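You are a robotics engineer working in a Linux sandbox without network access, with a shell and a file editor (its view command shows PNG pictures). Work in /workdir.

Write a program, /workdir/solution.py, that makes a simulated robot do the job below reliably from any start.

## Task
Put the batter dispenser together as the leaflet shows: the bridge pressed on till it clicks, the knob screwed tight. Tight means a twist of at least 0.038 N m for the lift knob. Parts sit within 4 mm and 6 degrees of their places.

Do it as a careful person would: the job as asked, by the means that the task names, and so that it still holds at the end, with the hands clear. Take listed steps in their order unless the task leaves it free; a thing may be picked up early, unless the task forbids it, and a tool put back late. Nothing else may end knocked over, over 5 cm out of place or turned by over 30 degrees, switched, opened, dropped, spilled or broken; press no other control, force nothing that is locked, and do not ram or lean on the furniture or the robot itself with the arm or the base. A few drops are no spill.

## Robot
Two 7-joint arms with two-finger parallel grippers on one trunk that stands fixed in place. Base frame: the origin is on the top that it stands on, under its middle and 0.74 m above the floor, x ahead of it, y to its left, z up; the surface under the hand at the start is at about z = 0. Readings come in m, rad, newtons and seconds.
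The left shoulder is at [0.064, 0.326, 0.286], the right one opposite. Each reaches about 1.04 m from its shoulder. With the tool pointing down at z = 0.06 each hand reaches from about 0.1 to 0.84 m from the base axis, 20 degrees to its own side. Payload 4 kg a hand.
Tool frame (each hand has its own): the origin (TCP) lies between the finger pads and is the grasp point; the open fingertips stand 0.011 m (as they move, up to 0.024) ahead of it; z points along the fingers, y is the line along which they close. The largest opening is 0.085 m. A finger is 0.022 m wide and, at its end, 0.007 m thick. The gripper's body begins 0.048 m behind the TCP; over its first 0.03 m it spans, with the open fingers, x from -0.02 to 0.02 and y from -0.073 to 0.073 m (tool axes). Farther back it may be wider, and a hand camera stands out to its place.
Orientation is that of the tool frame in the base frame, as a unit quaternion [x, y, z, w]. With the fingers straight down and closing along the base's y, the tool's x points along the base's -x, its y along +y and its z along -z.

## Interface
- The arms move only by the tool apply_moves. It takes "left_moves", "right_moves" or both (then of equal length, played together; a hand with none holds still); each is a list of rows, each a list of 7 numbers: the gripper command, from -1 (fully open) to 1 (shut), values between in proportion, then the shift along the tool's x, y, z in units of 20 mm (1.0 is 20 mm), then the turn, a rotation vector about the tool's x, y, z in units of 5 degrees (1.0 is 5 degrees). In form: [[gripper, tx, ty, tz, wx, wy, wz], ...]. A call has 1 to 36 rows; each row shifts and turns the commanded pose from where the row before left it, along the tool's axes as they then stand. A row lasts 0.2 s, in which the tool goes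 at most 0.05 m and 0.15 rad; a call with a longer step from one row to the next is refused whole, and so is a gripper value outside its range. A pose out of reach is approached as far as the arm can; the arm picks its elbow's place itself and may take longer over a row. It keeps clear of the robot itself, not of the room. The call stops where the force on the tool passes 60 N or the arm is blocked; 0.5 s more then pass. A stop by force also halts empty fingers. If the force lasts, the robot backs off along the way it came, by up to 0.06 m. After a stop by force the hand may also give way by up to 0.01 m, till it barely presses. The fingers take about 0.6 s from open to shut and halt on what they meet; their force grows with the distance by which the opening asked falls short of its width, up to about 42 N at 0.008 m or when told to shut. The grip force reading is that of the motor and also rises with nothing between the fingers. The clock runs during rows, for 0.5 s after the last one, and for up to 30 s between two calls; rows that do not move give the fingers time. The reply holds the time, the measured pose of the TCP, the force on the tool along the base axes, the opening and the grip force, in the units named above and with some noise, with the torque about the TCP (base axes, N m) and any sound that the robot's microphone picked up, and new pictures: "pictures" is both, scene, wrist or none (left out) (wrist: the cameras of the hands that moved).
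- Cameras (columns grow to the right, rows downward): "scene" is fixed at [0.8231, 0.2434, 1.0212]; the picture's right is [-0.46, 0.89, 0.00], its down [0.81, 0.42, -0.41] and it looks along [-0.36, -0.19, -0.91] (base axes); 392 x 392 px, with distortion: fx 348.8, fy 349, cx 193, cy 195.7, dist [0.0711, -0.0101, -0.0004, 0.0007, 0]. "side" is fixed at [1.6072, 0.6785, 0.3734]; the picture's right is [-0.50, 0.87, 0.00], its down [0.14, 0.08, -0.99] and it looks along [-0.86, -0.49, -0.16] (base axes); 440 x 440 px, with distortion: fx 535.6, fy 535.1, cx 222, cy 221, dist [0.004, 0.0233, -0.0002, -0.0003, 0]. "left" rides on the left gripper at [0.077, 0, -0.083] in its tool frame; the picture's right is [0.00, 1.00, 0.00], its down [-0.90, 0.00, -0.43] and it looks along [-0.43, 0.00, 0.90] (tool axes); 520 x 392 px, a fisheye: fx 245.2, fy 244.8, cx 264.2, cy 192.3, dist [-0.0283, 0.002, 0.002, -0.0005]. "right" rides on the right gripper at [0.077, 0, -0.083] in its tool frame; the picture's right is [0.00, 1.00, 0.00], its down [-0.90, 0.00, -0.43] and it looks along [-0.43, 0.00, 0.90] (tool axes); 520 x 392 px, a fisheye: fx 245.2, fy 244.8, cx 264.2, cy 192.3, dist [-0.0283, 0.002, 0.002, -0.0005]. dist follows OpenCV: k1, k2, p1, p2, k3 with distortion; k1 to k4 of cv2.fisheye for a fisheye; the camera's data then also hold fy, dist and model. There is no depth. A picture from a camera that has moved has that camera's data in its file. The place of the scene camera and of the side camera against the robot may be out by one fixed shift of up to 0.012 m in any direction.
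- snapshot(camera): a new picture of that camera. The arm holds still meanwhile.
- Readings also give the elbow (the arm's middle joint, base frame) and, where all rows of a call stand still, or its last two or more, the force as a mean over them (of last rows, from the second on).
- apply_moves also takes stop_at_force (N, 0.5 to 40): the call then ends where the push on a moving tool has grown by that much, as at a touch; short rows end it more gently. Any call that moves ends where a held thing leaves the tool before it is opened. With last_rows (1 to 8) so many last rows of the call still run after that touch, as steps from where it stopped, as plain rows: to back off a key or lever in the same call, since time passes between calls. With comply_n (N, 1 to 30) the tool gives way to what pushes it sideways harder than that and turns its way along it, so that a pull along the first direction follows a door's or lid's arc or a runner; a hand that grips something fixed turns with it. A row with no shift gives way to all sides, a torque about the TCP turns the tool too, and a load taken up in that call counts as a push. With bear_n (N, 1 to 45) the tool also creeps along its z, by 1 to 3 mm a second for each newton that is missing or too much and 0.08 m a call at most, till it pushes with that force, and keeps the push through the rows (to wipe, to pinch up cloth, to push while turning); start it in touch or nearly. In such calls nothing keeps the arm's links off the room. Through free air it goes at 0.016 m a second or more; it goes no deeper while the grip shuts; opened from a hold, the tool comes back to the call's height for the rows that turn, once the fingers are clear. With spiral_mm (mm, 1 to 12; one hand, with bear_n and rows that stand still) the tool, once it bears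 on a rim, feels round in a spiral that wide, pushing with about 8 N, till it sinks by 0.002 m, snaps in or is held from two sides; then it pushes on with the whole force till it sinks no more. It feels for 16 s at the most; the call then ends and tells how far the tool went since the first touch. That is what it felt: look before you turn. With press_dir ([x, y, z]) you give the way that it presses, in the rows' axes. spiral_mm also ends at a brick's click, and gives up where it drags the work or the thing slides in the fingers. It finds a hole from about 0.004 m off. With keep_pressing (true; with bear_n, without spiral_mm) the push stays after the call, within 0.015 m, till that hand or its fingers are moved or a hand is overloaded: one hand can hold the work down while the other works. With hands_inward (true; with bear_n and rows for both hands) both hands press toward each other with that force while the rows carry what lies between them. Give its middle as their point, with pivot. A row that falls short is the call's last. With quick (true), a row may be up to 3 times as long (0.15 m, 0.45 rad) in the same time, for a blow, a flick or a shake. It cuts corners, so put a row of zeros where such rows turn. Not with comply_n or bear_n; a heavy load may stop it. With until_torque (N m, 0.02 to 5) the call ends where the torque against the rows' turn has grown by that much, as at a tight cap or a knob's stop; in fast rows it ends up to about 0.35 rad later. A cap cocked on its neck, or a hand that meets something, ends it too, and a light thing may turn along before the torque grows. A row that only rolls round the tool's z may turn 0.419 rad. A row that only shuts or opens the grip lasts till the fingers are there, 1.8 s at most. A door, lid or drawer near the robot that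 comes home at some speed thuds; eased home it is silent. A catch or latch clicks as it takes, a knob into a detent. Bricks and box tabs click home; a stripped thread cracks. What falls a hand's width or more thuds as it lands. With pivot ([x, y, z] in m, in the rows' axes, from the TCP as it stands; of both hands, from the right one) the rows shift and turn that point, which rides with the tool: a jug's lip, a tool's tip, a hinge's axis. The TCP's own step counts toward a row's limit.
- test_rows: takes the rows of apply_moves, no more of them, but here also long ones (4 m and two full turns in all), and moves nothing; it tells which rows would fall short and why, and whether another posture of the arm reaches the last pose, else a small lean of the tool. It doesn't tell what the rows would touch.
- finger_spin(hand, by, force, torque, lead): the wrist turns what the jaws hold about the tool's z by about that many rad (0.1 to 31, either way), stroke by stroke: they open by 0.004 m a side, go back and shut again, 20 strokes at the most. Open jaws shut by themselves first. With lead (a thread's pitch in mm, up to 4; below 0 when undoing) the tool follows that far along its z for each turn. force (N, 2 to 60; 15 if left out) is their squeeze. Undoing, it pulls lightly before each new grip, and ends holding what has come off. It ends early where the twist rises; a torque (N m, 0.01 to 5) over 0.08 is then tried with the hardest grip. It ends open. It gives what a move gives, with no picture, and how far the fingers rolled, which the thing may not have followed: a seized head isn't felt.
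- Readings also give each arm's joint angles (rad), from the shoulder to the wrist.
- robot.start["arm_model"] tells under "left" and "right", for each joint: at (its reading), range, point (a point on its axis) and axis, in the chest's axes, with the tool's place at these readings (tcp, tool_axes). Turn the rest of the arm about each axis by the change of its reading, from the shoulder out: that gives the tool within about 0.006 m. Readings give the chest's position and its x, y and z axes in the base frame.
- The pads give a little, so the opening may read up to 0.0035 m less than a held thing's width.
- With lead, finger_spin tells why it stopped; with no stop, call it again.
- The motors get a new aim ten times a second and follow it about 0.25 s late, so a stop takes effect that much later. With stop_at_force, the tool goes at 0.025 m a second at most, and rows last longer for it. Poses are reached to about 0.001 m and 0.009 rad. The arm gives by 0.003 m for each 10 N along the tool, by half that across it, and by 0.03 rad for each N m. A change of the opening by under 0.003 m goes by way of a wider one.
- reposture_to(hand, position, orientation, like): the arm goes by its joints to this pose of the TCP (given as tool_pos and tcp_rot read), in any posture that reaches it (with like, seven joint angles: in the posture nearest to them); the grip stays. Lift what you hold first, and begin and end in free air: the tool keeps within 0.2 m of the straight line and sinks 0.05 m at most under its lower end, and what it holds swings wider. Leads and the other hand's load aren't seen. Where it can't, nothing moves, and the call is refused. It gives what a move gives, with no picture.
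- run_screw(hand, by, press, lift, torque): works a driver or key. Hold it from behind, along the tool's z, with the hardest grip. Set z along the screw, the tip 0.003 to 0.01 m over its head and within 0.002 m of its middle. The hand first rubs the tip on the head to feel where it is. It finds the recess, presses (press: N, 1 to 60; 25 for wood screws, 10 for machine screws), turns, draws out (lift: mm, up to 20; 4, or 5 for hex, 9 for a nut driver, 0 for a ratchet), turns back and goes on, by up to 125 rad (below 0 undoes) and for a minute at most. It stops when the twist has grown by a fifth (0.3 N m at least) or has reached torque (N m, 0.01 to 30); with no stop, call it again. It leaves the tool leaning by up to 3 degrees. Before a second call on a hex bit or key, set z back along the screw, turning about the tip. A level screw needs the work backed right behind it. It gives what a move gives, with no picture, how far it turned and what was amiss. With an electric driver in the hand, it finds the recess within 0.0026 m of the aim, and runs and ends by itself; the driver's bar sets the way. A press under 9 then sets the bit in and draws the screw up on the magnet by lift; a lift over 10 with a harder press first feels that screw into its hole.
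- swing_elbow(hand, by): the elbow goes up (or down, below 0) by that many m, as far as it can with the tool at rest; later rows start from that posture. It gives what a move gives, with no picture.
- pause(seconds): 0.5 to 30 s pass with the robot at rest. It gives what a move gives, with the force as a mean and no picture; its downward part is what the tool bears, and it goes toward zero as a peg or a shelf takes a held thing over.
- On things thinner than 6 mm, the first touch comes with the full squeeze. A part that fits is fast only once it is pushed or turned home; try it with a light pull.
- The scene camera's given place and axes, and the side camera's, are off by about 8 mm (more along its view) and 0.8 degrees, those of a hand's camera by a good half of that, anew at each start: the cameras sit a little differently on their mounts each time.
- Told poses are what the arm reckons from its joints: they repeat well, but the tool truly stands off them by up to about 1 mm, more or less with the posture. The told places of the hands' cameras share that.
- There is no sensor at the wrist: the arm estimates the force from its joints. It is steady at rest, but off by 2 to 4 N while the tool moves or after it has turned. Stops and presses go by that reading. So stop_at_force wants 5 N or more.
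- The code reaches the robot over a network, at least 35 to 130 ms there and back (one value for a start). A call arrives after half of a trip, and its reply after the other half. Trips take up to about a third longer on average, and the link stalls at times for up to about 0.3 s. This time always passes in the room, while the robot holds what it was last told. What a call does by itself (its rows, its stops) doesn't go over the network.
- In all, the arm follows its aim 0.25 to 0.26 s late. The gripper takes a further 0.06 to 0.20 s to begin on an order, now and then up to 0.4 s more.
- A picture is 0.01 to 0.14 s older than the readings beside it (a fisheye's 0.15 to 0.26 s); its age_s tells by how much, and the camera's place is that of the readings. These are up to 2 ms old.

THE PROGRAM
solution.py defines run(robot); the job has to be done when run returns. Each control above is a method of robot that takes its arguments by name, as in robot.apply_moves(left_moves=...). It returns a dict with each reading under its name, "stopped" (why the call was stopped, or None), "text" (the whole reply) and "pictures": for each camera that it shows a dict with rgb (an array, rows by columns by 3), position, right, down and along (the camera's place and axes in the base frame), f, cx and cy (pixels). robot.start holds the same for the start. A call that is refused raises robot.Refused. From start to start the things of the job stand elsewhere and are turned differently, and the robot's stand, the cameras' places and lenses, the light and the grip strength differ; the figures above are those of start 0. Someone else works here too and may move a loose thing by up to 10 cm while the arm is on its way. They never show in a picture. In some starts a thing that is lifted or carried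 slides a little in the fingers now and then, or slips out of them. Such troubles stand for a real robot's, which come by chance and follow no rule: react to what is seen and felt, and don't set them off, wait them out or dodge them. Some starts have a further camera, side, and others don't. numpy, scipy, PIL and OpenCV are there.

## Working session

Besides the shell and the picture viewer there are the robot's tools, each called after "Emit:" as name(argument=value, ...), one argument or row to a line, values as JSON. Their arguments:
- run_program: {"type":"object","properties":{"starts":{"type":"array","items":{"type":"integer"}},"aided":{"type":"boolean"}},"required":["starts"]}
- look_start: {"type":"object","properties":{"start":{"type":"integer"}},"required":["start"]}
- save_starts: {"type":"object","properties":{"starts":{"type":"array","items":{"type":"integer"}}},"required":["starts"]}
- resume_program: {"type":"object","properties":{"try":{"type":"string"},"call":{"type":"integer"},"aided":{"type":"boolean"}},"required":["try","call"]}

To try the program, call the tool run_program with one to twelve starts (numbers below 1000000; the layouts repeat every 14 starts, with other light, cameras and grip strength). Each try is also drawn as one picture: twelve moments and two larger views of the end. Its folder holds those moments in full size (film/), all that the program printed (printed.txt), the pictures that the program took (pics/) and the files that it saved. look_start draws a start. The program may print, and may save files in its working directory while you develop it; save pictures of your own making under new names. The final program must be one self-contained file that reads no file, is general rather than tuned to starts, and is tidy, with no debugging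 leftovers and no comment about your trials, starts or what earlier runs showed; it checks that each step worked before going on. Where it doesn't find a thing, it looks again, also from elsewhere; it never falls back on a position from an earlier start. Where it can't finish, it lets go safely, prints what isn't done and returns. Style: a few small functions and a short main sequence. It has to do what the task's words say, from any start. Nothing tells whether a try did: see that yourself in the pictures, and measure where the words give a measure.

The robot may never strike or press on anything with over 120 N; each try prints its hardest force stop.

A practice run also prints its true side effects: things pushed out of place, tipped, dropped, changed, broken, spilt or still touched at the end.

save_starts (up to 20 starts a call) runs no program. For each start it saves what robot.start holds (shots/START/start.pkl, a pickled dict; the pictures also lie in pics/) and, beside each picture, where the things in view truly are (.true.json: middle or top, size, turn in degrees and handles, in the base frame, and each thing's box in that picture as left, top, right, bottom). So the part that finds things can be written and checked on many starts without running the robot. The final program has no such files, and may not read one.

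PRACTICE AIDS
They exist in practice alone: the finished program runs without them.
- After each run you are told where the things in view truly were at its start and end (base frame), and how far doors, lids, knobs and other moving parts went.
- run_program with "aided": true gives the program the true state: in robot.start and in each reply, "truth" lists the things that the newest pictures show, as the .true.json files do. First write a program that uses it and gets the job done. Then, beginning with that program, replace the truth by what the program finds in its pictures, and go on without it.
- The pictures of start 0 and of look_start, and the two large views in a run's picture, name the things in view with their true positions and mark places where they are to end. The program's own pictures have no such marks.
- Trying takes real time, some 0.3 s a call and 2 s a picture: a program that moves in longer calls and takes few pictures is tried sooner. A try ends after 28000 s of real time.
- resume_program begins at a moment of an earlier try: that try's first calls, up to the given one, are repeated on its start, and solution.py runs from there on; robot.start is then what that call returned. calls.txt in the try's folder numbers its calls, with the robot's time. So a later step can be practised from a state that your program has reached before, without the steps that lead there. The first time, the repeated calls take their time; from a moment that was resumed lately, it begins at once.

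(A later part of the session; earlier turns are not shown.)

```bash
cd /workdir/dev; cat off.py; echo ------; cat t63.py; echo ------; cat t64.py; echo ------; cat t69.py; echo -----; cat tail.py; echo ----; cat final.sh build.sh; cat sub.py
```

```text
"""offline helpers"""
import sys,pickle,glob,time,os
import numpy as np
src=''.join(open('/workdir/dev/'+f).read() for f in ('p1.py','p2.py','p3.py') if os.path.exists('/workdir/dev/'+f))
open('/tmp/sol_mod.py','w').write(src); sys.path.insert(0,'/tmp'); sys.dont_write_bytecode=True
from sol_mod import *
np.set_printoptions(precision=4,suppress=True,linewidth=170)
class _R: start={}
def load(run):
    log=pickle.load(open(glob.glob(f'/workdir/runs/{run}/log.pkl')[0],'rb'))
    hands={n:Hand(_R,n,[]) for n in('left','right')}; V=[]
    for l in log:
        h=hands[l[1]]; h.reply=l[3]; v=View(h,l[2]); v.tag=l[0]; v.reply=l[3]; v.truth=l[4]; v.extra=l[5:] ; V.append(v)
    return hands,V
def tp(v,n):
    t=v.truth[n]
    return pose([*t['centre'][:2],t['foot_top_z'][0]],Z*np.radians(t['yaw']))@pose(Y*dict(stand=-.015,hoop=-.0175).get(n,0))
def err(T,U,part=None):
    a=np.degrees(heading(T)-heading(U)); m=360/(len(part.spins) if part else 1)
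    return '(%.1f %.1f %.1f %s)'%(*(1000*(T-U)[:3,3]),'%.1fd'%((a+m/2)%m-m/2) if m>100 else '')
def overlay(v,layers,T,scale=3,pad=25,mask=None,size=None):
    px,n,_=trace(v,layers,T,np.r_[1e-3,np.zeros(11)],v.clear if mask is None else mask)
    im=(255*(v.lens['rgb']/255)**.75).astype(np.uint8)
    if not len(px): px=np.array([[260,200.]])
    lo=np.maximum(px.min(0)-pad,0).astype(int); hi=(px.max(0)+pad).astype(int)
    if size:
        c=(lo+hi)//2; r=max(hi-lo)//2; lo=c-r; hi=c+r; scale=size/(2*r)
    M=np.array([[scale,0,(.5-lo[0])*scale-.5],[0,scale,(.5-lo[1])*scale-.5]])
    im=cv2.warpAffine(im,M,(size,size) if size else tuple(int(k) for k in (hi-lo)*scale),flags=cv2.INTER_CUBIC)
    for u in px@M[:,:2].T+M[:,2]: cv2.circle(im,(int(u[0]*16),int(u[1]*16)),18,(0,255,0),-1,cv2.LINE_AA,4)
    return im
def show(ims,c=4,f='/tmp/m1.png'):
    h=max(i.shape[0] for i in ims); w=max(i.shape[1] for i in ims)
    ims=[np.pad(i,((0,h-i.shape[0]),(0,w-i.shape[1]),(0,0))) for i in ims]
    while len(ims)%c: ims.append(ims[0]*0)
    cv2.imwrite(f,np.vstack([np.hstack(ims[i:i+c]) for i in range(0,len(ims),c)])[...,::-1])
I4=np.eye(4)
import sol_mod
sol_mod.note=lambda *a:None
PARTS = {p.name: p for p in (POT, STAND, BLOCK, CUP, HOOP, HOPPER, ROD, SPRING, BRIDGE, KNOB)}
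def state(run,name):
    st = pickle.load(open('/workdir/runs/%s/states.pkl' % run, 'rb'))[name]
    b = Bench(_R); b.at = {PARTS[n]: T for n, T in st['at'].items()}; b.table = st['table']; b.clutter = cKDTree(np.r_[b.clutter.data,st['clutter']])
    b.riders = {PARTS[k]: {PARTS[n]: T for n, T in r.items()} for k, r in st['riders'].items()}
    for h, s in zip(b.hands, st['hands']): h.mount, h.parked, h.command, h.room, h.depth = (*s, 1.0)[:5]
    return b
import json
from PIL import Image
CAM=np.eye(4); CAM[:3,:3]=np.array([[0,1,0],[-0.9018,0,-0.4322],[-0.4322,0,0.9018]]).T; CAM[:3,3]=[.077,0,-.083]
def pics(run,bench,width=lambda n:0.085):
    V={}
    for f in sorted(glob.glob(f'/workdir/runs/{run}/pics/*.png')):
        n,cam=os.path.basename(f)[:-4].split('_')
        if cam not in('left','right') or n=='000': continue
        p=json.load(open(f[:-3]+'json')); p['rgb']=np.array(Image.open(f).convert('RGB'))
        C=pose(p['position'],Rotation.from_matrix(np.array([p['right'],p['down'],p['along']]).T).as_rotvec())@inv(CAM)
        h=bench.hands[cam=='right']; h.reply={cam+'_tool_pos':C[:3,3],cam+'_tcp_rot':Rotation.from_matrix(C[:3,:3]).as_quat(),cam+'_grip_width':width(int(n))}
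        V[int(n)]=View(h,p)
    return V
def begin(run):
    b=Bench(_R); V=pics(run,b); L=list(V.values())
    b.table=bare_colour(L[:8]); b.at[STAND]=b.search(STAND,L[:8])[0]
    for k in (8,12):
        T,s=fit(L[k:k+4],b.layers(STAND),b.at[STAND],[0.004,0.004,0,0,0,0.08,0.004,0.004]+[0.008]*4); b.at[STAND]=T; print('cal',s)
    b.take_stock(L[:16],(BLOCK,CUP,HOOP,HOPPER,BRIDGE)); b.note_clutter(L[:16])
    return b,V
def mounted(b,*parts):
    for p in parts: b.forget(p); b.riders[STAND][p]=pose(Z*p.seat)
def save_state(b,run,name,call):
    f='/workdir/runs/%s/states.pkl'%run; S=pickle.load(open(f,'rb')) if os.path.exists(f) else {}
    S[name]=dict(call=call,at={p.name:T for p,T in b.at.items()},riders={k.name:{p.name:T for p,T in r.items()} for k,r in b.riders.items()},table=b.table,clutter=np.array(b.clutter.data),
        hands=[(h.mount.copy(),h.parked,h.command,h.room,h.depth) for h in b.hands],missing={p.name:T for p,T in b.missing.items()})
    pickle.dump(S,open(f,'wb'))
------
from off import *
import sol_mod
from multiprocessing import Pool
def job(a):
    run,only=a
    N=pickle.load(open(f'/workdir/runs/{run}/notes.pkl','rb')); out=[]
    lasts=[n for n in N if n[0]=='last' and (not only or n[1] in only)]
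    if not lasts: return out
    hands,V=load(run); st=pickle.load(open(f'/workdir/runs/{run}/states.pkl','rb')); seen={}
    for _,name,j,a in lasts:
        if name not in st or name not in V[j].truth: continue
        t=V[j].truth[name]; key=(name,tuple(np.round(t['centre'],2)))
        if key in seen or norm((a[0][:3,3]-t['centre'])[:2])>.3: continue
        seen[key]=1
        part=PARTS[name]; b=state(run,name)
        for h,s in zip(hands.values(),st[name]['hands']): h.mount=s[0]
        if part is HOPPER: b.at.setdefault(POT,pose(b.at[HOPPER][:3,3]*[1,1,0]))
        b.taken_from[part]=b.where(part); b.forget(part); vs=V[j-3:j+1]
        old=[n for n in N if n[0] in('far','near') and n[2]==j]
        t0=time.time(); T,s=b.search_fallen(part,vs,a[0],b.seats(part,a[0]))
        e=part.edges()[:,0]; mid=(e.min(0)+e.max(0))/2*[0,1,1]; mid[2]=e[:,2].max()/2
        d=1e3*(carry(T,mid)-t['centre']); bad=norm(d)>9 or abs(np.degrees(lean(T))-t['tilt'])>20
        out.append('%s %s v%d %.2f (old %.2f) %s lean %.0f/%s z %.3f %.0fs %s'%(run,name,j,s,max(n[3][1] for n in old),d.round(),np.degrees(lean(T)),t['tilt'],t['centre'][2],time.time()-t0,'<<<<' if bad else ''))
    return out
if __name__=='__main__':
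    runs=[f.split('/')[-2] for f in sorted(glob.glob('/workdir/runs/%s*/notes.pkl'%sys.argv[1]))]
    with Pool(2) as p:
        for o in p.imap(job,[(r,sys.argv[2:]) for r in runs]):
            for l in o: print(l,flush=True)
------
from off import *
import sol_mod
run,name,j=sys.argv[1],sys.argv[2],int(sys.argv[3])
N=pickle.load(open(f'/workdir/runs/{run}/notes.pkl','rb'))
hands,V=load(run); st=pickle.load(open(f'/workdir/runs/{run}/states.pkl','rb'))
a=[n for n in N if n[0]=='last' and n[2]==j][0][3]; t=V[j].truth[name]
part=PARTS[name]; b=state(run,name)
for h,s in zip(hands.values(),st[name]['hands']): h.mount=s[0]
b.taken_from[part]=b.where(part); b.forget(part); vs=V[j-3:j+1]
sol_mod.note=lambda tag,p,T,s: print('  ',tag,'%.2f'%s,(1e3*(carry(T,Z*part.edges()[:,0,2].max()/2)-t['centre'])).round(),'lean %.0f'%np.degrees(lean(T)))
for k in range(int(sys.argv[4])): print(b.search_fallen(part,vs,a[0],b.seats(part,a[0]))[1])
------
from off import *
run='044_start122'; hands,V=load(run); b=state(run,'hopper'); st=pickle.load(open(f'/workdir/runs/{run}/states.pkl','rb'))
for h,s in zip(hands.values(),st['hopper']['hands']): h.mount=s[0]
b.at[POT]=pose(b.at[HOPPER][:3,3]*[1,1,0]); b.taken_from[HOPPER]=b.at[HOPPER]; b.forget(HOPPER)
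U=pose([.903,.007,.009])
ims=[]
for i in list(range(30,34))+list(range(34,42)):
    im=V[i].lens['rgb'].copy(); u=V[i].project(carry(U,Z[None]*.12))[0]; cv2.circle(im,(int(u[0]),int(u[1])),4,(0,255,0),2); cv2.putText(im,str(i),(70,20),0,.6,(255,255,0),2); ims.append(im[:,60:460])
show(ims)
vs=V[34:42]
for d in (0,1):
    if d: b.discount(vs,HOPPER)
    T,s=b.search(HOPPER,vs,HOPPER.rests); print(T[:3,3],lean(T),s)
    for r in HOPPER.rests: print([(round(float(sc),2),T[:2,3].round(2)) for sc,T in outlines(b,HOPPER,r,vs,np.array([.45,0,0]),.6)])
    print(b.match(HOPPER,vs,U,leeway(HOPPER,U,.008))[1], b.match(HOPPER,V[30:34],U,leeway(HOPPER,U,.008))[1])
-----


# ======== development only ========
import pickle, time, collections
CLOCK = collections.Counter(last=time.time())
np.set_printoptions(precision=4, suppress=True, linewidth=170)
TRACE = []; DROP = []; DROPS = {}; LOG = []; TRUE = {}; TAG = ['']
NAMES = dict(stand='stand', cup='cup', bracket='hoop', hopper='hopper', rod='rod', spring='spring', bridge='bridge', knob='knob', block='block', leaflet='leaflet', pot='pot')
def _truth(r):
    for t in r.get('truth') or []:
        n = NAMES.get(t['name'].split()[-1])
        if n: TRUE[n] = t
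def true_pose(n):
    t = TRUE[n]
    return pose([*t['centre'][:2], t['foot_top_z'][0]], Z * np.radians(t['yaw'])) @ pose(Y * dict(stand=-.015, hoop=-.0175).get(n, 0))
import builtins
_out = open('dev.txt', 'w')
def say(*a): builtins.print(*a, file=_out, flush=True)
class Spy:
    def __init__(s, robot): s._r = robot; s.start = robot.start; s.Refused = robot.Refused; _truth(robot.start); s.last = None; s.n = 0
    def __getattr__(s, k):
        f = getattr(s._r, k)
        def call(**kw):
            t0 = time.time(); CLOCK['cpu'] += t0 - CLOCK['last']
            try: r = f(**kw)
            except s._r.Refused as e:
                say('   REFUSED', k, TAG[0], str(e)[:150], {a: np.round(b, 2) for a, b in kw.items() if a in ('position', 'like')}, s.last[kw.get('hand', 'left') + '_joint angles']); raise
            if k in ('apply_moves', 'reposture_to') and DROP:
                DROP[0] -= 1
                if DROP[0] == 0:
                    key = DROP[1] + '_moves'; DROP.clear(); s.n += 2
                    s._r.apply_moves(**{key: [[-1, 0, 0, 0, 0, 0, 0]]}); r = s._r.apply_moves(**{key: [[1, 0, 0, 0, 0, 0, 0]]}); say('   INJECTED DROP', r[key[:-5] + 'tool_pos'])
            TRACE.append((s.n + 1, k, kw, {a: b for a, b in r.items() if a != 'pictures'}))
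            s.n += 1; _truth(r); CLOCK['last'] = time.time(); kind = k + ' ' + ' '.join(a for a in kw if a in ('stop_at_force', 'bear_n')); CLOCK[kind] += time.time() - t0; CLOCK[kind + ' n'] += 1
            if k == 'snapshot' and kw['camera'] != 'scene':
                LOG.append((TAG[0], kw['camera'], r['pictures'][kw['camera']], {a: b for a, b in s.last.items() if a not in ('pictures', 'text')}, dict(TRUE)))
            elif k != 'snapshot':
                s.last = r
                extra = [l for l in r['text'].split('\n') if not l.startswith(('left_', 'right_', 'chest', 't:', 'left joints', 'right joints', 'stops so far', 'hardest press'))]
                if extra: say('   #%d %.0fs' % (s.n, r['t']), k, TAG[0], ' | '.join(extra)[:230])
            return r
        return call
def _err(T, part):
    n = part.name
    if n not in TRUE: return '?'
    if TRUE[n].get('tilt', 0) > 10:
        return 'ERR%s lean %.0f/%s' % ((1000 * (carry(T, Z * part.edges()[:, 0, 2].max() / 2) - TRUE[n]['centre'])).round(0), np.degrees(lean(T)), TRUE[n]['tilt'])
    U = true_pose(n); a = np.degrees(heading(T) - heading(U)); m = 360 / len(part.spins)
    h = (TRUE[n]['foot_top_z'][1] - TRUE[n]['foot_top_z'][0]) / 2 * (part not in (STAND, HOOP, BLOCK))
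    d = 1000 * (carry(T, Z * h) - carry(U, Z * h))
    return 'err(%.1f %.1f %.1f%s) tilt %.1f/%s' % (*d, ' %.1fd' % ((a + m / 2) % m - m / 2) if m > 100 else '', np.degrees(np.arccos(min(1, T[2, 2]))), TRUE[n].get('tilt'))
def note(tag, part, *a):
    TAG[0] = tag + ' ' + part.name
    if tag == 'plan':
        c = min(a[0], key=lambda c: c[0]); say('\nplan', part.name, c[1].name, 'cost %.1f tilt %.0f' % (c[0], np.degrees(np.arccos(-.99999 * c[2][2, 2]))))
    elif isinstance(a[0], Hand):
        h = a[0]; t = TRUE.get(part.name, {})
        if tag == 'gripped' and DROPS.get(part.name): DROP[:] = [DROPS[part.name].pop(0), h.name]
        say('%s %s #%d %.0fs' % (tag, part.name, SPY[0].n, h.reply['t']), h.name[0], h.read('tool_pos'), 'F', h.read('force'), 'M %.3f' % h.read('wrist_torque')[2], 'w', h.read('grip_width'), h.read('grasp_force'), 'true', t.get('centre'), t.get('foot_top_z'), t.get('yaw'), t.get('tilt'), *(('off', (1000 * (h.pose - a[1])[:3, 3]).round(1)) if len(a) > 1 else ()))
    else:
        say('%s %s #%d v%d' % (tag, part.name, SPY[0].n, len(LOG) - 1), '%.2f' % a[1], _err(a[0], part), *(('d', (1000 * (a[2][:3, 3] - Z * .012)).round(1), np.degrees(turn(a[2])).round(1)) if len(a) > 2 else ()))
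        NOTES.append((tag, part.name, len(LOG) - 1, a))
NOTES = []; SPY = []
PARTS = {p.name: p for p in (POT, STAND, BLOCK, CUP, HOOP, HOPPER, ROD, SPRING, BRIDGE, KNOB)}
STATES = {}; STOP = None
def print(*a): say('PRINT', *a); builtins.print(*a)
_recover = recover; _persevere = persevere; NOW = [None]
def recover(bench):
    say('   truth', TRUE.get(NOW[0])); _recover(bench); say('   truth', TRUE.get(NOW[0]))
def persevere(bench, step, *a):
    name = NOW[0] = a[0].name if a and step is mount else step.__name__
    STATES[name] = dict(call=SPY[0].n, at={p.name: T for p, T in bench.at.items()}, riders={b.name: {p.name: T for p, T in r.items()} for b, r in bench.riders.items()},
        table=bench.table, clutter=np.array(bench.clutter.data), hands=[(h.mount.copy(), h.parked, h.command, h.room, h.depth) for h in bench.hands], clicks=list(bench.clicks))
    say('== %s from call %d' % (name, SPY[0].n))
    if name == STOP: raise SystemError('dev stop')
    return _persevere(bench, step, *a)
def restore(robot, run_, name):
    st = pickle.load(open('/workdir/runs/%s/states.pkl' % run_, 'rb'))[name]; robot.n = st['call']
    bench = Bench(robot); bench.at = {PARTS[n]: T for n, T in st['at'].items()}; bench.table = st['table']; bench.clutter = cKDTree(np.r_[bench.clutter.data, st['clutter']])
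    bench.riders = {PARTS[b]: {PARTS[n]: T for n, T in r.items()} for b, r in st['riders'].items()}
    for h, s in zip(bench.hands, st['hands']): h.mount, h.parked, h.command, h.room, h.depth = (*s, 1.0)[:5]
    for h in bench.hands: h.parked = h.pose[2, 3] > .8
    bench.missing = {PARTS[n]: T for n, T in st.get('missing', {}).items()}
    bench.clicks += st.get('clicks', ['snap'] * (BRIDGE in bench.riders[STAND]))
    return bench
def resume(robot, run_, name):
    bench = restore(robot, run_, name)
    for part in ORDER[ORDER.index(PARTS[name]):] if name in PARTS else (): persevere(bench, mount, part)
    if name != 'square_up': persevere(bench, screw)
    persevere(bench, square_up)
    for hand in bench.hands: hand.park()
_run = run
def run(robot):
    SPY.append(Spy(robot)); t00 = time.time()
    if 'ANY' in DROPS:
        r = np.random.default_rng(int(robot.start['pictures']['scene']['rgb'].sum())); n = DROPS.pop('ANY')
        for name in r.choice(n[1:], n[0], replace=False): DROPS[str(name)] = [int(r.integers(2, 7))]
        say('drops', DROPS)
    try: resume(SPY[0], *RESUME) if RESUME else _run(SPY[0])
    except Exception as e:
        import traceback; say(traceback.format_exc()[-1200:]); say({n: (t['centre'], t['foot_top_z'], t['yaw'], t.get('tilt')) for n, t in TRUE.items()})
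    finally:
        say('END #%d %.0fs cpu %.0f real %.0f' % (SPY[0].n, SPY[0].last['t'], CLOCK['cpu'], time.time() - t00), {k: round(v) for k, v in CLOCK.items() if k != 'last'})
        for n, o in (('log', LOG), ('notes', NOTES), ('states', STATES), ('trace', TRACE)): pickle.dump(o, open(n + '.pkl', 'wb'))
----
cd /workdir/dev && cat p1.py p2.py p3.py | grep -vE '^\s*(note|say)\(' > ../solution.py && python -B -c "import ast;ast.parse(open('../solution.py').read())" && python chk.py && wc -l ../solution.py
cd /workdir/dev && cat p1.py p2.py p3.py tail.py > ../solution.py && echo "RESUME = ${1:-None}; ${2:-pass}" >> ../solution.py && python -B -c "import ast;ast.parse(open('../solution.py').read())"
def sub(f,a,b):
    s=open(f).read(); assert s.count(a)==1,(f,s.count(a),a); open(f,'w').write(s.replace(a,b))
```

```bash
cd /workdir; ls runs | tail -30; for s in 112 114; do echo "#### $s"; dev/dq 044_start$s 170 | grep -v REFUSED | tail -60; done
```

```text
038_start92
038_start93
039_start93
040_start89
041_start88
042_start100
042_start101
042_start102
042_start103
042_start104
042_start105
042_start106
042_start107
042_start108
042_start109
042_start110
042_start111
043_start101
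044_start112
044_start113
044_start114
044_start115
044_start116
044_start117
044_start118
044_start119
044_start122
044_start123
044_start124
044_start125
#### 112
PRINT Trying again: the knob slipped out.
far knob #408 v62 0.39 ERR[-150. -271.  -29.] lean 90/156
near knob #408 v62 0.79 ERR[-0. -2. -8.] lean 6/156
plan knob left cost 1.3 tilt 0
locate knob #414 v63 0.58 ERR[-1. -1. -8.] lean 6/156
locate knob #417 v64 0.54 ERR[-1. -1. -8.] lean 6/156
PRINT Trying again: the knob is not where it was.
far knob #434 v68 0.42 ERR[-156. -249.  -29.] lean 90/156
near knob #434 v68 0.82 ERR[ -1.  -3. -11.] lean 9/156
plan knob left cost 1.9 tilt 0
plan knob left cost 1.2 tilt 0
locate knob #443 v70 0.56 ERR[ -4.  -1. -11.] lean 9/156
gripped knob #448 901s l [ 0.1456 -0.0789  0.0531] F [ 0.6 -1.  -0.8] M 0.030 w 0.0316 32.8 true [0.147, -0.077, 0.043] [0.023, 0.064] 9.0 158
in hand knob #459 v72 0.48 ERR[ -2.  -1. -11.] lean 0/163 d [ 1.5 -0.   0.1] [ 0.  -0.1  0. ]
on tip knob #463 937s l [0.4583 0.0821 0.2629] F [0.1 0.1 0. ] M -0.050 w 0.0316 32.7 true [0.461, 0.083, 0.254] [0.234, 0.273] 2.0 164 off [-0.9 -1.  -2.2]
seat knob #473 v74 0.22 ERR[-15.  -4. 123.] lean 0/175
far knob #487 v78 0.29 ERR[ -60.  -82. -105.] lean 90/175
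near knob #487 v78 0.49 ERR[ -16.    3. -106.] lean 70/175
far knob #527 v90 0.43 ERR[ -70.   46. -106.] lean 180/175
near knob #527 v90 0.53 ERR[ -67.   48. -107.] lean 174/175
far knob #541 v94 0.32 ERR[ -87.    0. -106.] lean 0/175
near knob #541 v94 0.41 ERR[ -59.   23. -105.] lean 101/175
PRINT Trying again: the knob was not found.
far knob #557 v98 0.49 ERR[ -86.   -7. -105.] lean 90/175
near knob #557 v98 0.54 ERR[ -85.    1. -113.] lean 91/175
far knob #597 v110 0.41 ERR[  18. -318. -106.] lean 0/175
near knob #597 v110 0.45 ERR[  14. -318.  -95.] lean 15/175
plan knob right cost 300.0 tilt 71
PRINT Trying again: the hand did not get to the knob.
far knob #613 v114 0.32 ERR[ -13. -106. -105.] lean 90/175
near knob #613 v114 0.46 ERR[-93. -27. -95.] lean 75/175
far knob #655 v126 0.35 ERR[-408.  -65. -106.] lean 0/175
near knob #655 v126 0.42 ERR[-583.  -91.  -95.] lean 7/175
PRINT Trying again: the knob was not found.
far knob #671 v130 0.33 ERR[ -10.  -91. -105.] lean 90/175
near knob #671 v130 0.60 ERR[ -85.  -19. -100.] lean 86/175
plan knob left cost 300.3 tilt 41
PRINT Trying again: the hand did not get to the knob.
far knob #687 v134 0.38 ERR[   5.  -94. -106.] lean 0/175
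near knob #687 v134 0.61 ERR[ -86.  -23. -110.] lean 93/175
plan knob left cost 300.3 tilt 58
PRINT Trying again: the hand did not get to the knob.
far knob #703 v138 0.29 ERR[ -79.  -81. -105.] lean 90/175
near knob #703 v138 0.44 ERR[-91. -18. -87.] lean 99/175
far knob #743 v150 0.34 ERR[  17. -319. -106.] lean 0/175
near knob #743 v150 0.48 ERR[-246. -185. -105.] lean 102/175
PRINT Trying again: the knob was not found.
far knob #759 v154 0.31 ERR[   5.  -94. -105.] lean 90/175
near knob #759 v154 0.46 ERR[-81. -27. -91.] lean 82/175
far knob #799 v166 0.47 ERR[ -81.  -56. -106.] lean 180/175
near knob #799 v166 0.49 ERR[ -82.  -54. -105.] lean 167/175
PRINT Trying again: the knob was not found.
far knob #815 v170 0.29 ERR[ -60.   82. -106.] lean 0/175
near knob #815 v170 0.57 ERR[ -85.    1. -113.] lean 81/175
far knob #855 v182 0.38 ERR[  17. -318. -106.] lean 0/175
near knob #855 v182 0.42 ERR[  13. -317.  -93.] lean 5/175
plan knob right cost 300.3 tilt 61
PRINT Trying again: the hand did not get to the knob.
PRINT Not done: too many tries failed. Not mounted: knob.
END #858 1714s cpu 339 real 1756 {'cpu': 339, 'reposture_to ': 438, 'reposture_to  n': 131, 'pause ': 132, 'pause  n': 183, 'snapshot ': 186, 'snapshot  n': 183, 'apply_m
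#### 114
drops {'hoop': [3], 'rod': [3]}
== note_clutter from call 57
== cup from call 57
plan cup right cost 1.5 tilt 0
gripped cup #71 218s r [0.3939 0.1102 0.033 ] F [-0.3  2.1 -1.3] M -0.180 w 0.05 40.8 true [0.395, 0.111, 0.015] [0.0, 0.03] -114.0 0
PRINT Trying again: the cup slipped out.
far cup #98 v22 0.26 err(-222.7 200.9 -2.3) tilt 90.0/0
near cup #98 v22 0.50 err(-9.2 1.9 -6.6) tilt 92.1/0
far cup #138 v34 0.00 err(495.9 -292.9 -12.0) tilt 0.0/0
near cup #138 v34 0.38 err(323.1 -36.0 -0.9) tilt 98.9/0
PRINT Trying again: the cup was not found.
far cup #155 v38 0.29 err(-240.0 210.5 -2.3) tilt 90.0/0
near cup #155 v38 0.51 err(-4.0 0.6 -0.2) tilt 12.8/0
hollow [3.1  3.02 2.16 2.57] cup #155 v38 0.00 err(-4.0 0.6 -0.2) tilt 12.8/0
PRINT Trying again: the left arm found no way.
far cup #196 v42 0.26 err(-223.9 201.1 -2.3) tilt 90.0/0
near cup #196 v42 0.49 err(-8.3 2.9 -5.1) tilt 91.5/0
far cup #236 v54 0.14 err(488.1 -289.9 -2.3) tilt 90.0/0
near cup #236 v54 0.30 err(315.8 -34.6 4.1) tilt 84.2/0
PRINT Trying again: the cup was not found.
far cup #254 v58 0.08 err(-217.2 207.1 -2.3) tilt 90.0/0
near cup #254 v58 0.48 err(-2.2 3.2 -0.7) tilt 12.0/0
hollow [4.48 3.   2.29 3.65] cup #254 v58 0.00 err(-2.2 3.2 -0.7) tilt 12.0/0
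far cup #294 v70 0.16 err(499.6 -289.0 -2.3) tilt 90.0/0
near cup #294 v70 0.27 err(317.6 -38.2 13.3) tilt 89.3/0
PRINT Trying again: the cup was not found.
far cup #311 v74 0.21 err(-222.6 218.2 -2.3) tilt 90.0/0
near cup #311 v74 0.52 err(-2.9 1.8 0.7) tilt 11.3/0
hollow [3.24 4.23 3.29 2.81] cup #311 v74 0.00 err(-2.9 1.8 0.7) tilt 11.3/0
PRINT Trying again: the left arm found no way.
far cup #354 v78 0.19 err(-212.1 194.3 -12.0) tilt 180.0/0
near cup #354 v78 0.50 err(-3.3 2.1 0.8) tilt 12.5/0
hollow [3.52 3.32 2.42 2.55] cup #354 v78 0.00 err(-3.3 2.1 0.8) tilt 12.5/0
PRINT Trying again: the left arm found no way.
   #379 773s apply_moves hollow [3.52 3.32 2.42 2.55] cup the right wrist leant on something, up to 19 N
   #380 780s reposture_to hollow [3.52 3.32 2.42 2.55] cup the right wrist leant on something, up to 17 N
far cup #394 v82 0.25 err(-219.9 196.5 -2.3) tilt 90.0/0
near cup #394 v82 0.46 err(-6.7 4.0 -8.0) tilt 96.2/0
far cup #434 v94 0.03 err(528.4 261.9 -2.3) tilt 90.0/0
near cup #434 v94 0.33 err(358.9 2.2 4.6) tilt 87.6/0
PRINT Trying again: the cup was not found.
far cup #451 v98 0.17 err(-225.4 221.7 -2.3) tilt 90.0/0
near cup #451 v98 0.50 err(-2.8 1.6 -0.3) tilt 11.3/0
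hollow [3.27 4.78 3.   2.68] cup #451 v98 0.00 err(-2.8 1.6 -0.3) tilt 11.3/0
PRINT Trying again: the left arm found no way.
far cup #494 v102 0.25 err(-227.0 203.5 -12.0) tilt 0.0/0
near cup #494 v102 0.49 err(-3.2 2.7 1.5) tilt 14.9/0
hollow [3.69 2.78 2.24 2.94] cup #494 v102 0.00 err(-3.2 2.7 1.5) tilt 14.9/0
far cup #534 v114 0.19 err(313.2 -35.0 -12.0) tilt 0.0/0
near cup #534 v114 0.35 err(329.4 -38.8 -22.6) tilt 13.0/0
hollow [1.51 1.61 2.08 1.9 ] cup #534 v114 0.00 err(329.4 -38.8 -22.6) tilt 13.0/0
plan cup left cost 16.3 tilt 30
plan cup right cost 30.1 tilt 30
locate cup #542 v115 0.54 err(-3.5 2.2 1.5) tilt 14.9/0
PRINT Trying again: the cup is not where it was.
PRINT Not done: too many tries failed. Not mounted: cup, hoop, hopper, rod, spring, bridge, knob.
END #547 1107s cpu 438 real 1238 {'cpu': 438, 'reposture_to ': 397, 'reposture_to  n': 111, 'pause ': 88, 'pause  n': 117, 'snapshot ': 124, 'snapshot  n': 116, 'apply_mo
```

```bash
cd /workdir; for s in 122 125; do echo "#### $s"; dev/dv 044_start$s 170 | grep -v REFUSED | grep -vE "^(low way|calibrate)" | head -130 | tail -105; done
```

```text
#### 122
== hopper from call 143
plan hopper left cost 13.3 tilt 45
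locate hopper #149 v28 0.86 err(-0.7 0.4 -1.9) tilt 0.0/0
locate hopper #152 v29 0.92 err(-0.9 0.7 -1.2) tilt 0.0/0
gripped hopper #155 381s l [ 0.8816 -0.0333  0.1353] F [-1.  -0.2  0.7] M 0.070 w 0.0057 21.2 true [0.912, 0.003, 0.069] [0.009, 0.129] -173.0 0
   INJECTED DROP [0.8566, -0.0203, 0.3373]
PRINT Trying again: the hopper slipped out.
   truth {'name': 'batter hopper', 'centre': [0.903, 0.007, 0.069], 'size': [0.114, 0.114, 0.12], 'yaw': -175.0, 'tilt': 0, 'foot_top_z': [0.009, 0.129]}
last hopper #176 v33 0.00 err(-14.3 11.2 201.1) tilt 0.5/0
far hopper #176 v33 0.35 err(-264.5 -209.1 -11.1) tilt 0.0/0
near hopper #176 v33 0.38 err(-267.4 -207.3 -13.2) tilt 4.0/0
last hopper #216 v45 0.00 err(-1.8 -2.7 -0.4) tilt 0.0/0
far hopper #216 v45 0.33 err(-263.7 -210.2 -11.1) tilt 0.0/0
near hopper #216 v45 0.36 err(-263.7 -207.2 -12.8) tilt 3.3/0
PRINT Trying again: the hopper was not found.
   truth {'name': 'batter hopper', 'centre': [0.903, 0.007, 0.069], 'size': [0.114, 0.114, 0.12], 'yaw': -175.0, 'tilt': 0, 'foot_top_z': [0.009, 0.129]}
   #218 505s apply_moves near hopper left hand out of reach, approached as far as the arm can: row 6 (row 6: joint 6 at its end (1 is at the shoulder); short by 0.009 m a
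   truth {'name': 'batter hopper', 'centre': [0.903, 0.007, 0.069], 'size': [0.114, 0.114, 0.12], 'yaw': -175.0, 'tilt': 0, 'foot_top_z': [0.009, 0.129]}
last hopper #232 v49 0.00 err(-14.3 11.2 201.1) tilt 0.5/0
far hopper #232 v49 0.35 err(-262.5 -207.0 -11.9) tilt 0.0/0
near hopper #232 v49 0.50 err(-26.3 47.3 -2.5) tilt 12.5/0
last hopper #272 v61 0.00 err(-1.2 -2.5 -0.9) tilt 0.0/0
far hopper #272 v61 0.35 err(-262.0 -206.9 -12.3) tilt 0.0/0
near hopper #272 v61 0.84 err(10.3 16.5 -21.2) tilt 61.3/0
plan hopper left cost 9.0 tilt 26
plan hopper left cost 9.5 tilt 16
locate hopper #278 v62 0.32 err(44.9 -4.1 -0.0) tilt 63.0/0
PRINT Trying again: the hopper is not where it was.
   truth {'name': 'batter hopper', 'centre': [0.903, 0.007, 0.069], 'size': [0.114, 0.114, 0.12], 'yaw': -175.0, 'tilt': 0, 'foot_top_z': [0.009, 0.129]}
last hopper #295 v66 0.00 err(10.3 16.5 -21.2) tilt 61.3/0
far hopper #295 v66 0.03 err(-74.4 -49.4 -7.3) tilt 0.0/0
near hopper #295 v66 0.00 err(-61.1 -48.9 -16.3) tilt 5.1/0
last hopper #335 v78 0.00 err(-1.5 -1.9 -0.6) tilt 0.0/0
far hopper #335 v78 0.92 err(0.1 -4.2 -1.8) tilt 0.0/0
near hopper #335 v78 0.94 err(-3.6 -1.0 0.4) tilt 2.5/0
plan hopper left cost 14.4 tilt 45
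plan hopper right cost 19.5 tilt 45
locate hopper #342 v79 0.94 err(1.9 -0.6 -1.5) tilt 0.0/0
locate hopper #345 v80 0.98 err(1.5 -0.7 -1.4) tilt 0.0/0
gripped hopper #350 773s r [ 0.8837 -0.0388  0.1357] F [ 1.1  0.3 -0.7] M -0.100 w 0.0057 21.6 true [0.903, 0.005, 0.07] [0.009, 0.131] -175.0 1
in hand hopper #361 v82 0.95 err(0.8 -1.3 -0.5) tilt 0.7/1 d [-0.7  3.3  0.1] [ 0.4 -0.3  0.4]
locate stand #361 v82 1.00 err(0.8 -1.1 0.0 -1.0d) tilt 0.0/0
refine hoop #361 v82 1.00 err(-0.4 -1.5 -0.4 -1.4d) tilt 0.7/1
down hopper #364 819s r [ 0.4313 -0.1153  0.1801] F [0.8 1.1 3.1] M -0.220 w 0.0057 21.6 true [0.452, -0.072, 0.114] [0.054, 0.174] -178.0 0 off [-0.6  0.9 -0.1]
seat hopper #375 v84 0.92 err(-0.7 -1.0 -0.1) tilt 0.4/1
== rod from call 375
plan rod left cost 1.1 tilt 0
locate block #383 v85 0.84 err(-0.7 0.8 0.0 -0.6d) tilt 0.0/0
locate block #386 v86 0.87 err(-0.9 0.9 0.0 -0.4d) tilt 0.0/0
gripped rod #391 861s l [ 0.2018 -0.1419  0.1616] F [-0.3  0.   0.4] M -0.190 w 0.0057 21.2 true [0.202, -0.142, 0.096] [0.008, 0.184] -170.0 0
   INJECTED DROP [0.3972, -0.1085, 0.3641]
PRINT Trying again: the rod slipped out.
   truth {'name': 'valve rod', 'centre': [0.488, -0.064, 0.176], 'size': [0.022, 0.022, 0.176], 'yaw': -59.0, 'tilt': 93, 'foot_top_z': [0.156, 0.195]}
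last rod #414 v90 0.00 ERR[-91. -44. 122.] lean 0/93
far rod #414 v90 0.41 ERR[ -70. -159. -169.] lean 93/93
near rod #414 v90 0.45 ERR[ -69. -160. -174.] lean 95/93
last rod #454 v102 0.00 ERR[ 297.  455. -169.] lean 93/93
far rod #454 v102 0.33 ERR[ 336.  457. -169.] lean 93/93
near rod #454 v102 0.45 ERR[ 338.  459. -177.] lean 94/93
PRINT Trying again: the rod was not found.
   truth {'name': 'valve rod', 'centre': [0.488, -0.064, 0.176], 'size': [0.022, 0.022, 0.176], 'yaw': -59.0, 'tilt': 93, 'foot_top_z': [0.156, 0.195]}
   #456 1008s apply_moves near rod left hand out of reach, approached as far as the arm can: row 6 (row 6: joint 6 at its end (1 is at the shoulder); short by 0.011 m and
   truth {'name': 'valve rod', 'centre': [0.488, -0.064, 0.176], 'size': [0.022, 0.022, 0.176], 'yaw': -59.0, 'tilt': 93, 'foot_top_z': [0.156, 0.195]}
last rod #470 v106 0.00 ERR[-91. -44. 122.] lean 0/93
far rod #470 v106 0.42 ERR[-128. -159. -169.] lean 93/93
near rod #470 v106 0.45 ERR[-127. -159. -170.] lean 89/93
last rod #510 v118 0.00 ERR[ 290.  455. -169.] lean 93/93
far rod #510 v118 0.37 ERR[ 376.  459. -169.] lean 93/93
near rod #510 v118 0.46 ERR[ 387.  459. -174.] lean 96/93
PRINT Trying again: the rod was not found.
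   truth {'name': 'valve rod', 'centre': [0.488, -0.064, 0.176], 'size': [0.022, 0.022, 0.176], 'yaw': -59.0, 'tilt': 93, 'foot_top_z': [0.156, 0.195]}
   #512 1129s apply_moves near rod left hand out of reach, approached as far as the arm can: row 6 (row 6: joint 6 at its end (1 is at the shoulder); short by 0.004 m and
   truth {'name': 'valve rod', 'centre': [0.488, -0.064, 0.176], 'size': [0.022, 0.022, 0.176], 'yaw': -59.0, 'tilt': 93, 'foot_top_z': [0.156, 0.195]}
last rod #526 v122 0.00 ERR[-91. -44. 122.] lean 0/93
far rod #526 v122 0.39 ERR[-128. -159. -169.] lean 93/93
near rod #526 v122 0.44 ERR[-127. -159. -169.] lean 90/93
last rod #566 v134 0.00 ERR[ 290.  455. -169.] lean 93/93
far rod #566 v134 0.31 ERR[ 285.  457. -169.] lean 93/93
near rod #566 v134 0.36 ERR[ 373.  453. -179.] lean 103/93
PRINT Trying again: the rod was not found.
   truth {'name': 'valve rod', 'centre': [0.488, -0.064, 0.176], 'size': [0.022, 0.022, 0.176], 'yaw': -59.0, 'tilt': 93, 'foot_top_z': [0.156, 0.195]}
   #568 1253s apply_moves near rod left hand out of reach, approached as far as the arm can: row 7 (row 7: joint 6 at its end (1 is at the shoulder); short by 0.005 m and
   truth {'name': 'valve rod', 'centre': [0.488, -0.064, 0.176], 'size': [0.022, 0.022, 0.176], 'yaw': -59.0, 'tilt': 93, 'foot_top_z': [0.156, 0.195]}
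last rod #582 v138 0.00 ERR[-91. -44. 122.] lean 0/93
far rod #582 v138 0.40 ERR[-127. -159. -169.] lean 93/93
near rod #582 v138 0.46 ERR[-127. -159. -170.] lean 89/93
last rod #622 v150 0.00 ERR[ 290.  455. -169.] lean 93/93
far rod #622 v150 0.38 ERR[ 342.  457. -169.] lean 93/93
near rod #622 v150 0.42 ERR[ 349.  453. -177.] lean 92/93
PRINT Trying again: the rod was not found.
   truth {'name': 'valve rod', 'centre': [0.488, -0.064, 0.176], 'size': [0.022, 0.022, 0.176], 'yaw': -59.0, 'tilt': 93, 'foot_top_z': [0.156, 0.195]}
   #624 1374s apply_moves near rod left hand out of reach, approached as far as the arm can: row 5 (row 5: joint 6 at its end (1 is at the shoulder); short by 0.004 m and
   truth {'name': 'valve rod', 'centre': [0.488, -0.064, 0.176], 'size': [0.022, 0.022, 0.176], 'yaw': -59.0, 'tilt': 93, 'foot_top_z': [0.156, 0.195]}
last rod #638 v154 0.00 ERR[-91. -44. 122.] lean 0/93
far rod #638 v154 0.41 ERR[-128. -159. -169.] lean 93/93
near rod #638 v154 0.44 ERR[-127. -159. -168.] lean 91/93
last rod #678 v166 0.00 ERR[ 253.  455. -169.] lean 93/93
far rod #678 v166 0.24 ERR[ 298.  457. -169.] lean 93/93
near rod #678 v166 0.47 ERR[-331.  -89.  -82.] lean 14/93
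PRINT Trying again: the rod was not found.
   truth {'name': 'valve rod', 'centre': [0.488, -0.064, 0.176], 'size': [0.022, 0.022, 0.176], 'yaw': -59.0, 'tilt': 93, 'foot_top_z': [0.156, 0.195]}
last rod #694 v170 0.00 ERR[-91. -44. 122.] lean 0/93
far rod #694 v170 0.40 ERR[-127. -159. -169.] lean 93/93
near rod #694 v170 0.47 ERR[-127. -159. -170.] lean 88/93
last rod #734 v182 0.00 ERR[ 291.  455. -169.] lean 93/93
#### 125
stuck cup #99 266s r [0.4845 0.0228 0.0486] F [-0.6 -0.4  1.5] M 0.170 w 0.0491 43.8 true [0.484, 0.023, 0.027] [0.012, 0.042] -127.0 0 off [ 0.6 -0.4  4.8]
   #102 270s apply_moves stuck cup TOUCH 7
stuck cup #102 270s r [0.4859 0.0212 0.0504] F [ 0.  -0.9  0.6] M 0.050 w 0.0491 43.4 true [0.485, 0.021, 0.029] [0.014, 0.044] -127.0 0 off [-1.  -0.6  6.6]
   #105 273s apply_moves stuck cup TOUCH 4
stuck cup #105 273s r [0.4811 0.0218 0.0546] F [-1.6  0.9  0.9] M 0.090 w 0.0491 43.4 true [0.481, 0.022, 0.033] [0.018, 0.048] -127.0 0 off [ 0.2  0.2 10.8]
   #108 277s apply_moves stuck cup TOUCH 8
stuck cup #108 277s r [0.489  0.0224 0.0545] F [ 0.1  0.9 -0.2] M 0.210 w 0.0491 43.2 true [0.488, 0.022, 0.033] [0.018, 0.048] -127.0 0 off [ 0.6  0.6 10.7]
   #111 280s apply_moves stuck cup TOUCH 7
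stuck cup #111 280s r [0.4798 0.0212 0.0548] F [-0.9  0.1  2.1] M 0.020 w 0.0491 43.4 true [0.479, 0.021, 0.033] [0.018, 0.049] -127.0 1 off [ 0.4 -0.4 11. ]
PRINT Trying again: the cup does not go in.
   truth {'name': 'drip cup', 'centre': [0.479, 0.021, 0.038], 'size': [0.05, 0.05, 0.03], 'yaw': -127.0, 'tilt': 1, 'foot_top_z': [0.023, 0.054]}
   truth {'name': 'drip cup', 'centre': [0.48, 0.02, 0.298], 'size': [0.05, 0.05, 0.03], 'yaw': -127.0, 'tilt': 1, 'foot_top_z': [0.283, 0.313]}
in hand cup #122 v21 0.82 err(1.6 0.4 1.5) tilt 0.5/0 d [ 0.2 -0.   3.9] [ 0.  -0.4  0. ]
locate stand #122 v21 0.96 err(0.5 0.4 0.0 0.7d) tilt 0.0/0
   #124 304s apply_moves locate stand TOUCH 22
down cup #124 304s r [0.4847 0.0222 0.0487] F [-2.3  0.5  4.1] M 0.040 w 0.0491 43.3 true [0.484, 0.022, 0.027] [0.012, 0.043] -127.0 1 off [1.  0.6 1. ]
seat cup #135 v23 0.84 err(0.5 1.0 -1.7) tilt 0.5/0
== hoop from call 135
plan hoop right cost 0.2 tilt 0
locate hoop #141 v24 0.90 err(0.4 1.2 0.0 0.9d) tilt 0.0/0
locate hoop #144 v25 0.70 err(0.7 0.6 0.0 0.4d) tilt 0.0/0
gripped hoop #149 343s r [0.6319 0.0462 0.0341] F [-0.7  1.1 -2. ] M -0.140 w 0.0281 43.6 true [0.693, 0.057, 0.017] [0.0, 0.034] 100.0 0
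   INJECTED DROP [0.6062, 0.0294, 0.2448]
PRINT Trying again: the hoop slipped out.
   truth {'name': 'hoop bracket', 'centre': [0.678, 0.044, 0.017], 'size': [0.118, 0.153, 0.034], 'yaw': 100.0, 'tilt': 0, 'foot_top_z': [0.0, 0.034]}
last hoop #171 v29 0.00 err(-10.5 -3.3 209.5 0.3d) tilt 0.2/0
far hoop #171 v29 0.96 err(-0.2 1.3 0.0 0.5d) tilt 0.0/0
near hoop #171 v29 0.96 err(-0.4 0.9 -2.3 0.5d) tilt 1.2/0
plan hoop right cost 3.2 tilt 0
plan hoop right cost 2.3 tilt 0
locate hoop #177 v30 0.90 err(0.6 1.2 0.0 0.4d) tilt 0.0/0
locate hoop #180 v31 0.75 err(1.2 0.9 0.0 0.2d) tilt 0.0/0
gripped hoop #185 415s r [0.6184 0.0341 0.0356] F [ 0.6 -1.5 -0.3] M -0.010 w 0.0281 43.4 true [0.678, 0.044, 0.017] [0.0, 0.034] 100.0 0
   #187 417s apply_moves gripped hoop stopped in row 2 (right hand): the held thing left the tool; the commanded pose is now the measured one
PRINT Trying again: the hoop slipped out.
   truth {'name': 'hoop bracket', 'centre': [0.676, 0.046, 0.017], 'size': [0.118, 0.153, 0.034], 'yaw': 100.0, 'tilt': 0, 'foot_top_z': [0.0, 0.034]}
last hoop #204 v35 0.00 err(4.7 1.1 47.2 0.2d) tilt 0.6/0
far hoop #204 v35 0.94 err(-0.1 1.4 0.0 1.0d) tilt 0.0/0
near hoop #204 v35 0.96 err(-0.1 0.9 -2.8 0.9d) tilt 1.3/0
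plan hoop left cost 6.8 tilt 0
plan hoop left cost 5.0 tilt 0
locate hoop #211 v36 0.98 err(1.7 -1.0 0.0 -0.2d) tilt 0.0/0
locate hoop #214 v37 0.68 err(0.3 -0.6 0.0 -97.7d) tilt 0.0/0
plan hoop left cost 3.2 tilt 0
locate hoop #222 v38 0.64 err(0.7 -0.5 0.0 -97.8d) tilt 0.0/0
locate hoop #225 v39 0.62 err(0.9 -0.8 0.0 -97.9d) tilt 0.0/0
gripped hoop #230 500s l [0.6803 0.0563 0.0353] F [ 0.4 -0.8  0.3] M -0.010 w 0.0 35.3 true [0.673, -0.027, 0.017] [0.0, 0.034] 105.0 0
PRINT Trying again: the fingers missed the hoop.
   truth {'name': 'hoop bracket', 'centre': [0.673, -0.027, 0.017], 'size': [0.118, 0.153, 0.034], 'yaw': 105.0, 'tilt': 0, 'foot_top_z': [0.0, 0.034]}
last hoop #247 v43 0.00 err(0.6 -0.6 0.3 -97.7d) tilt 0.0/0
far hoop #247 v43 0.17 err(-8.9 -261.7 21.0 113.0d) tilt 169.0/0
near hoop #247 v43 0.83 err(1.2 -0.6 11.2 -134.4d) tilt 176.3/0
plan hoop left cost 13.9 tilt 161
locate hoop #253 v44 0.45 err(2.3 0.1 11.2 -134.7d) tilt 176.3/0
PRINT Trying again: the hoop is not where it was.
   truth {'name': 'hoop bracket', 'centre': [0.673, -0.027, 0.017], 'size': [0.118, 0.153, 0.034], 'yaw': 105.0, 'tilt': 0, 'foot_top_z': [0.0, 0.034]}
last hoop #270 v48 0.00 err(1.2 -0.6 11.2 -134.4d) tilt 176.3/0
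far hoop #270 v48 0.24 err(-12.6 -259.8 21.0 112.7d) tilt 169.0/0
near hoop #270 v48 0.83 err(1.2 -0.8 11.4 146.6d) tilt 176.7/0
plan hoop left cost 18.6 tilt 144
locate hoop #276 v49 0.49 err(3.5 9.5 21.0 -175.8d) tilt 169.0/0
PRINT Trying again: the hoop is not where it was.
   truth {'name': 'hoop bracket', 'centre': [0.673, -0.027, 0.017], 'size': [0.118, 0.153, 0.034], 'yaw': 105.0, 'tilt': 0, 'foot_top_z': [0.0, 0.034]}
last hoop #293 v53 0.00 err(1.2 -0.8 11.4 146.6d) tilt 176.7/0
far hoop #293 v53 0.21 err(-135.5 -248.3 21.0 48.7d) tilt 169.0/0
near hoop #293 v53 0.73 err(0.3 -0.8 -1.5 117.6d) tilt 2.1/0
plan hoop left cost 133.3 tilt 45
plan hoop right cost 132.7 tilt 45
locate hoop #300 v54 0.92 err(-0.2 -0.2 0.0 33.5d) tilt 0.0/0
   #301 676s apply_moves locate hoop right hand out of reach, approached as far as the arm can: row 4 (row 4: joint 4 at its end (1 is at the shoulder); short by 0.003 m 
locate hoop #303 v55 0.79 err(-0.6 0.4 0.0 31.1d) tilt 0.0/0
   #305 680s apply_moves locate hoop right hand out of reach, approached as far as the arm can: row 1 (row 1: joint 4 at its end (1 is at the shoulder); short by 0.003 m 
   #306 682s apply_moves locate hoop right hand out of reach, approached as far as the arm can: row 1 (row 1: joint 4 at its end (1 is at the shoulder); short by 0.007 m 
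   #307 682s apply_moves locate hoop right hand out of reach, approached as far as the arm can: row 1 (row 1: joint 4 at its end (1 is at the shoulder); short by 0.007 m 
gripped hoop #308 684s r [ 0.6818 -0.0364  0.0942] F [ 0.2 -0.2  0.8] M 0.030 w 0.0 35.8 true [0.673, -0.027, 0.017] [0.0, 0.034] 105.0 0
PRINT Trying again: the fingers missed the hoop.
   truth {'name': 'hoop bracket', 'centre': [0.673, -0.027, 0.017], 'size': [0.118, 0.153, 0.034], 'yaw': 105.0, 'tilt': 0, 'foot_top_z': [0.0, 0.034]}
last hoop #325 v59 0.00 err(-35.0 53.3 60.3 96.6d) tilt 1.5/0
far hoop #325 v59 0.92 err(-0.1 2.0 0.0 0.8d) tilt 0.0/0
near hoop #325 v59 0.91 err(0.1 1.6 -1.8 0.9d) tilt 1.4/0
plan hoop right cost 13.4 tilt 0
plan hoop right cost 13.8 tilt 15
locate hoop #331 v60 0.96 err(-0.2 1.2 0.0 0.3d) tilt 0.0/0
locate hoop #334 v61 0.90 err(0.0 1.3 0.0 0.3d) tilt 0.0/0
gripped hoop #339 749s r [ 0.6101 -0.0433  0.0376] F [-1.7 -2.8 -0.6] M 0.020 w 0.0281 43.5 true [0.672, -0.027, 0.017] [0.0, 0.034] 105.0 0
in hand hoop #351 v63 0.87 err(0.6 1.1 -1.1 0.5d) tilt 1.8/1 d [0.6 0.2 0.5] [-0.  -1.6 -0.1]
locate stand #351 v63 0.93 err(0.8 0.6 0.0 0.4d) tilt 0.0/0
down hoop #354 782s r [ 0.4274 -0.0378  0.1777] F [ 0.2 -2.4  4.1] M 0.000 w 0.0281 44.0 true [0.472, 0.009, 0.158] [0.14, 0.176] 136.0 1 off [0.3 0.7 0.5]
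seat hoop #365 v65 0.87 err(0.3 0.4 -0.2 0.7d) tilt 1.1/1
== hopper from call 365
plan hopper right cost 1.4 tilt 15
locate hopper #371 v66 0.33 ERR[ 95. 109.  27.] lean 0/63
PRINT Trying again: the hopper is not where it was.
   truth {'name': 'batter hopper', 'centre': [0.766, -0.134, 0.035], 'size': [0.114, 0.114, 0.12], 'yaw': -9.0, 'tilt': 63, 'foot_top_z': [-0.057, 0.126]}
last hopper #388 v70 0.00 ERR[-25.  25.  26.] lean 0/63
far hopper #388 v70 0.83 ERR[-0.  2.  1.] lean 63/63
near hopper #388 v70 0.86 ERR[-1.  2.  1.] lean 64/63
plan hopper right cost 18.1 tilt 63
plan hopper right cost 20.1 tilt 63
locate hopper #394 v71 0.75 ERR[ 0.  1. -2.] lean 63/63
locate hopper #397 v72 0.73 ERR[ 0.  0. -1.] lean 63/63
gripped hopper #402 861s r [ 0.8214 -0.1349  0.093 ] F [0.6 1.9 0.5] M -0.190 w 0.0055 42.1 true [0.763, -0.131, 0.036] [-0.046, 0.118] -35.0 62
in hand hopper #413 v73 0.68 err(0.2 1.7 6.3) tilt 0.4/5 d [-1.2 -1.8  0.1] [0.1 0.  0.1]
refine hoop #413 v73 0.00 err(0.3 0.4 -0.2 0.7d) tilt 1.1/1
   #416 903s apply_moves refine hoop TOUCH 32
```

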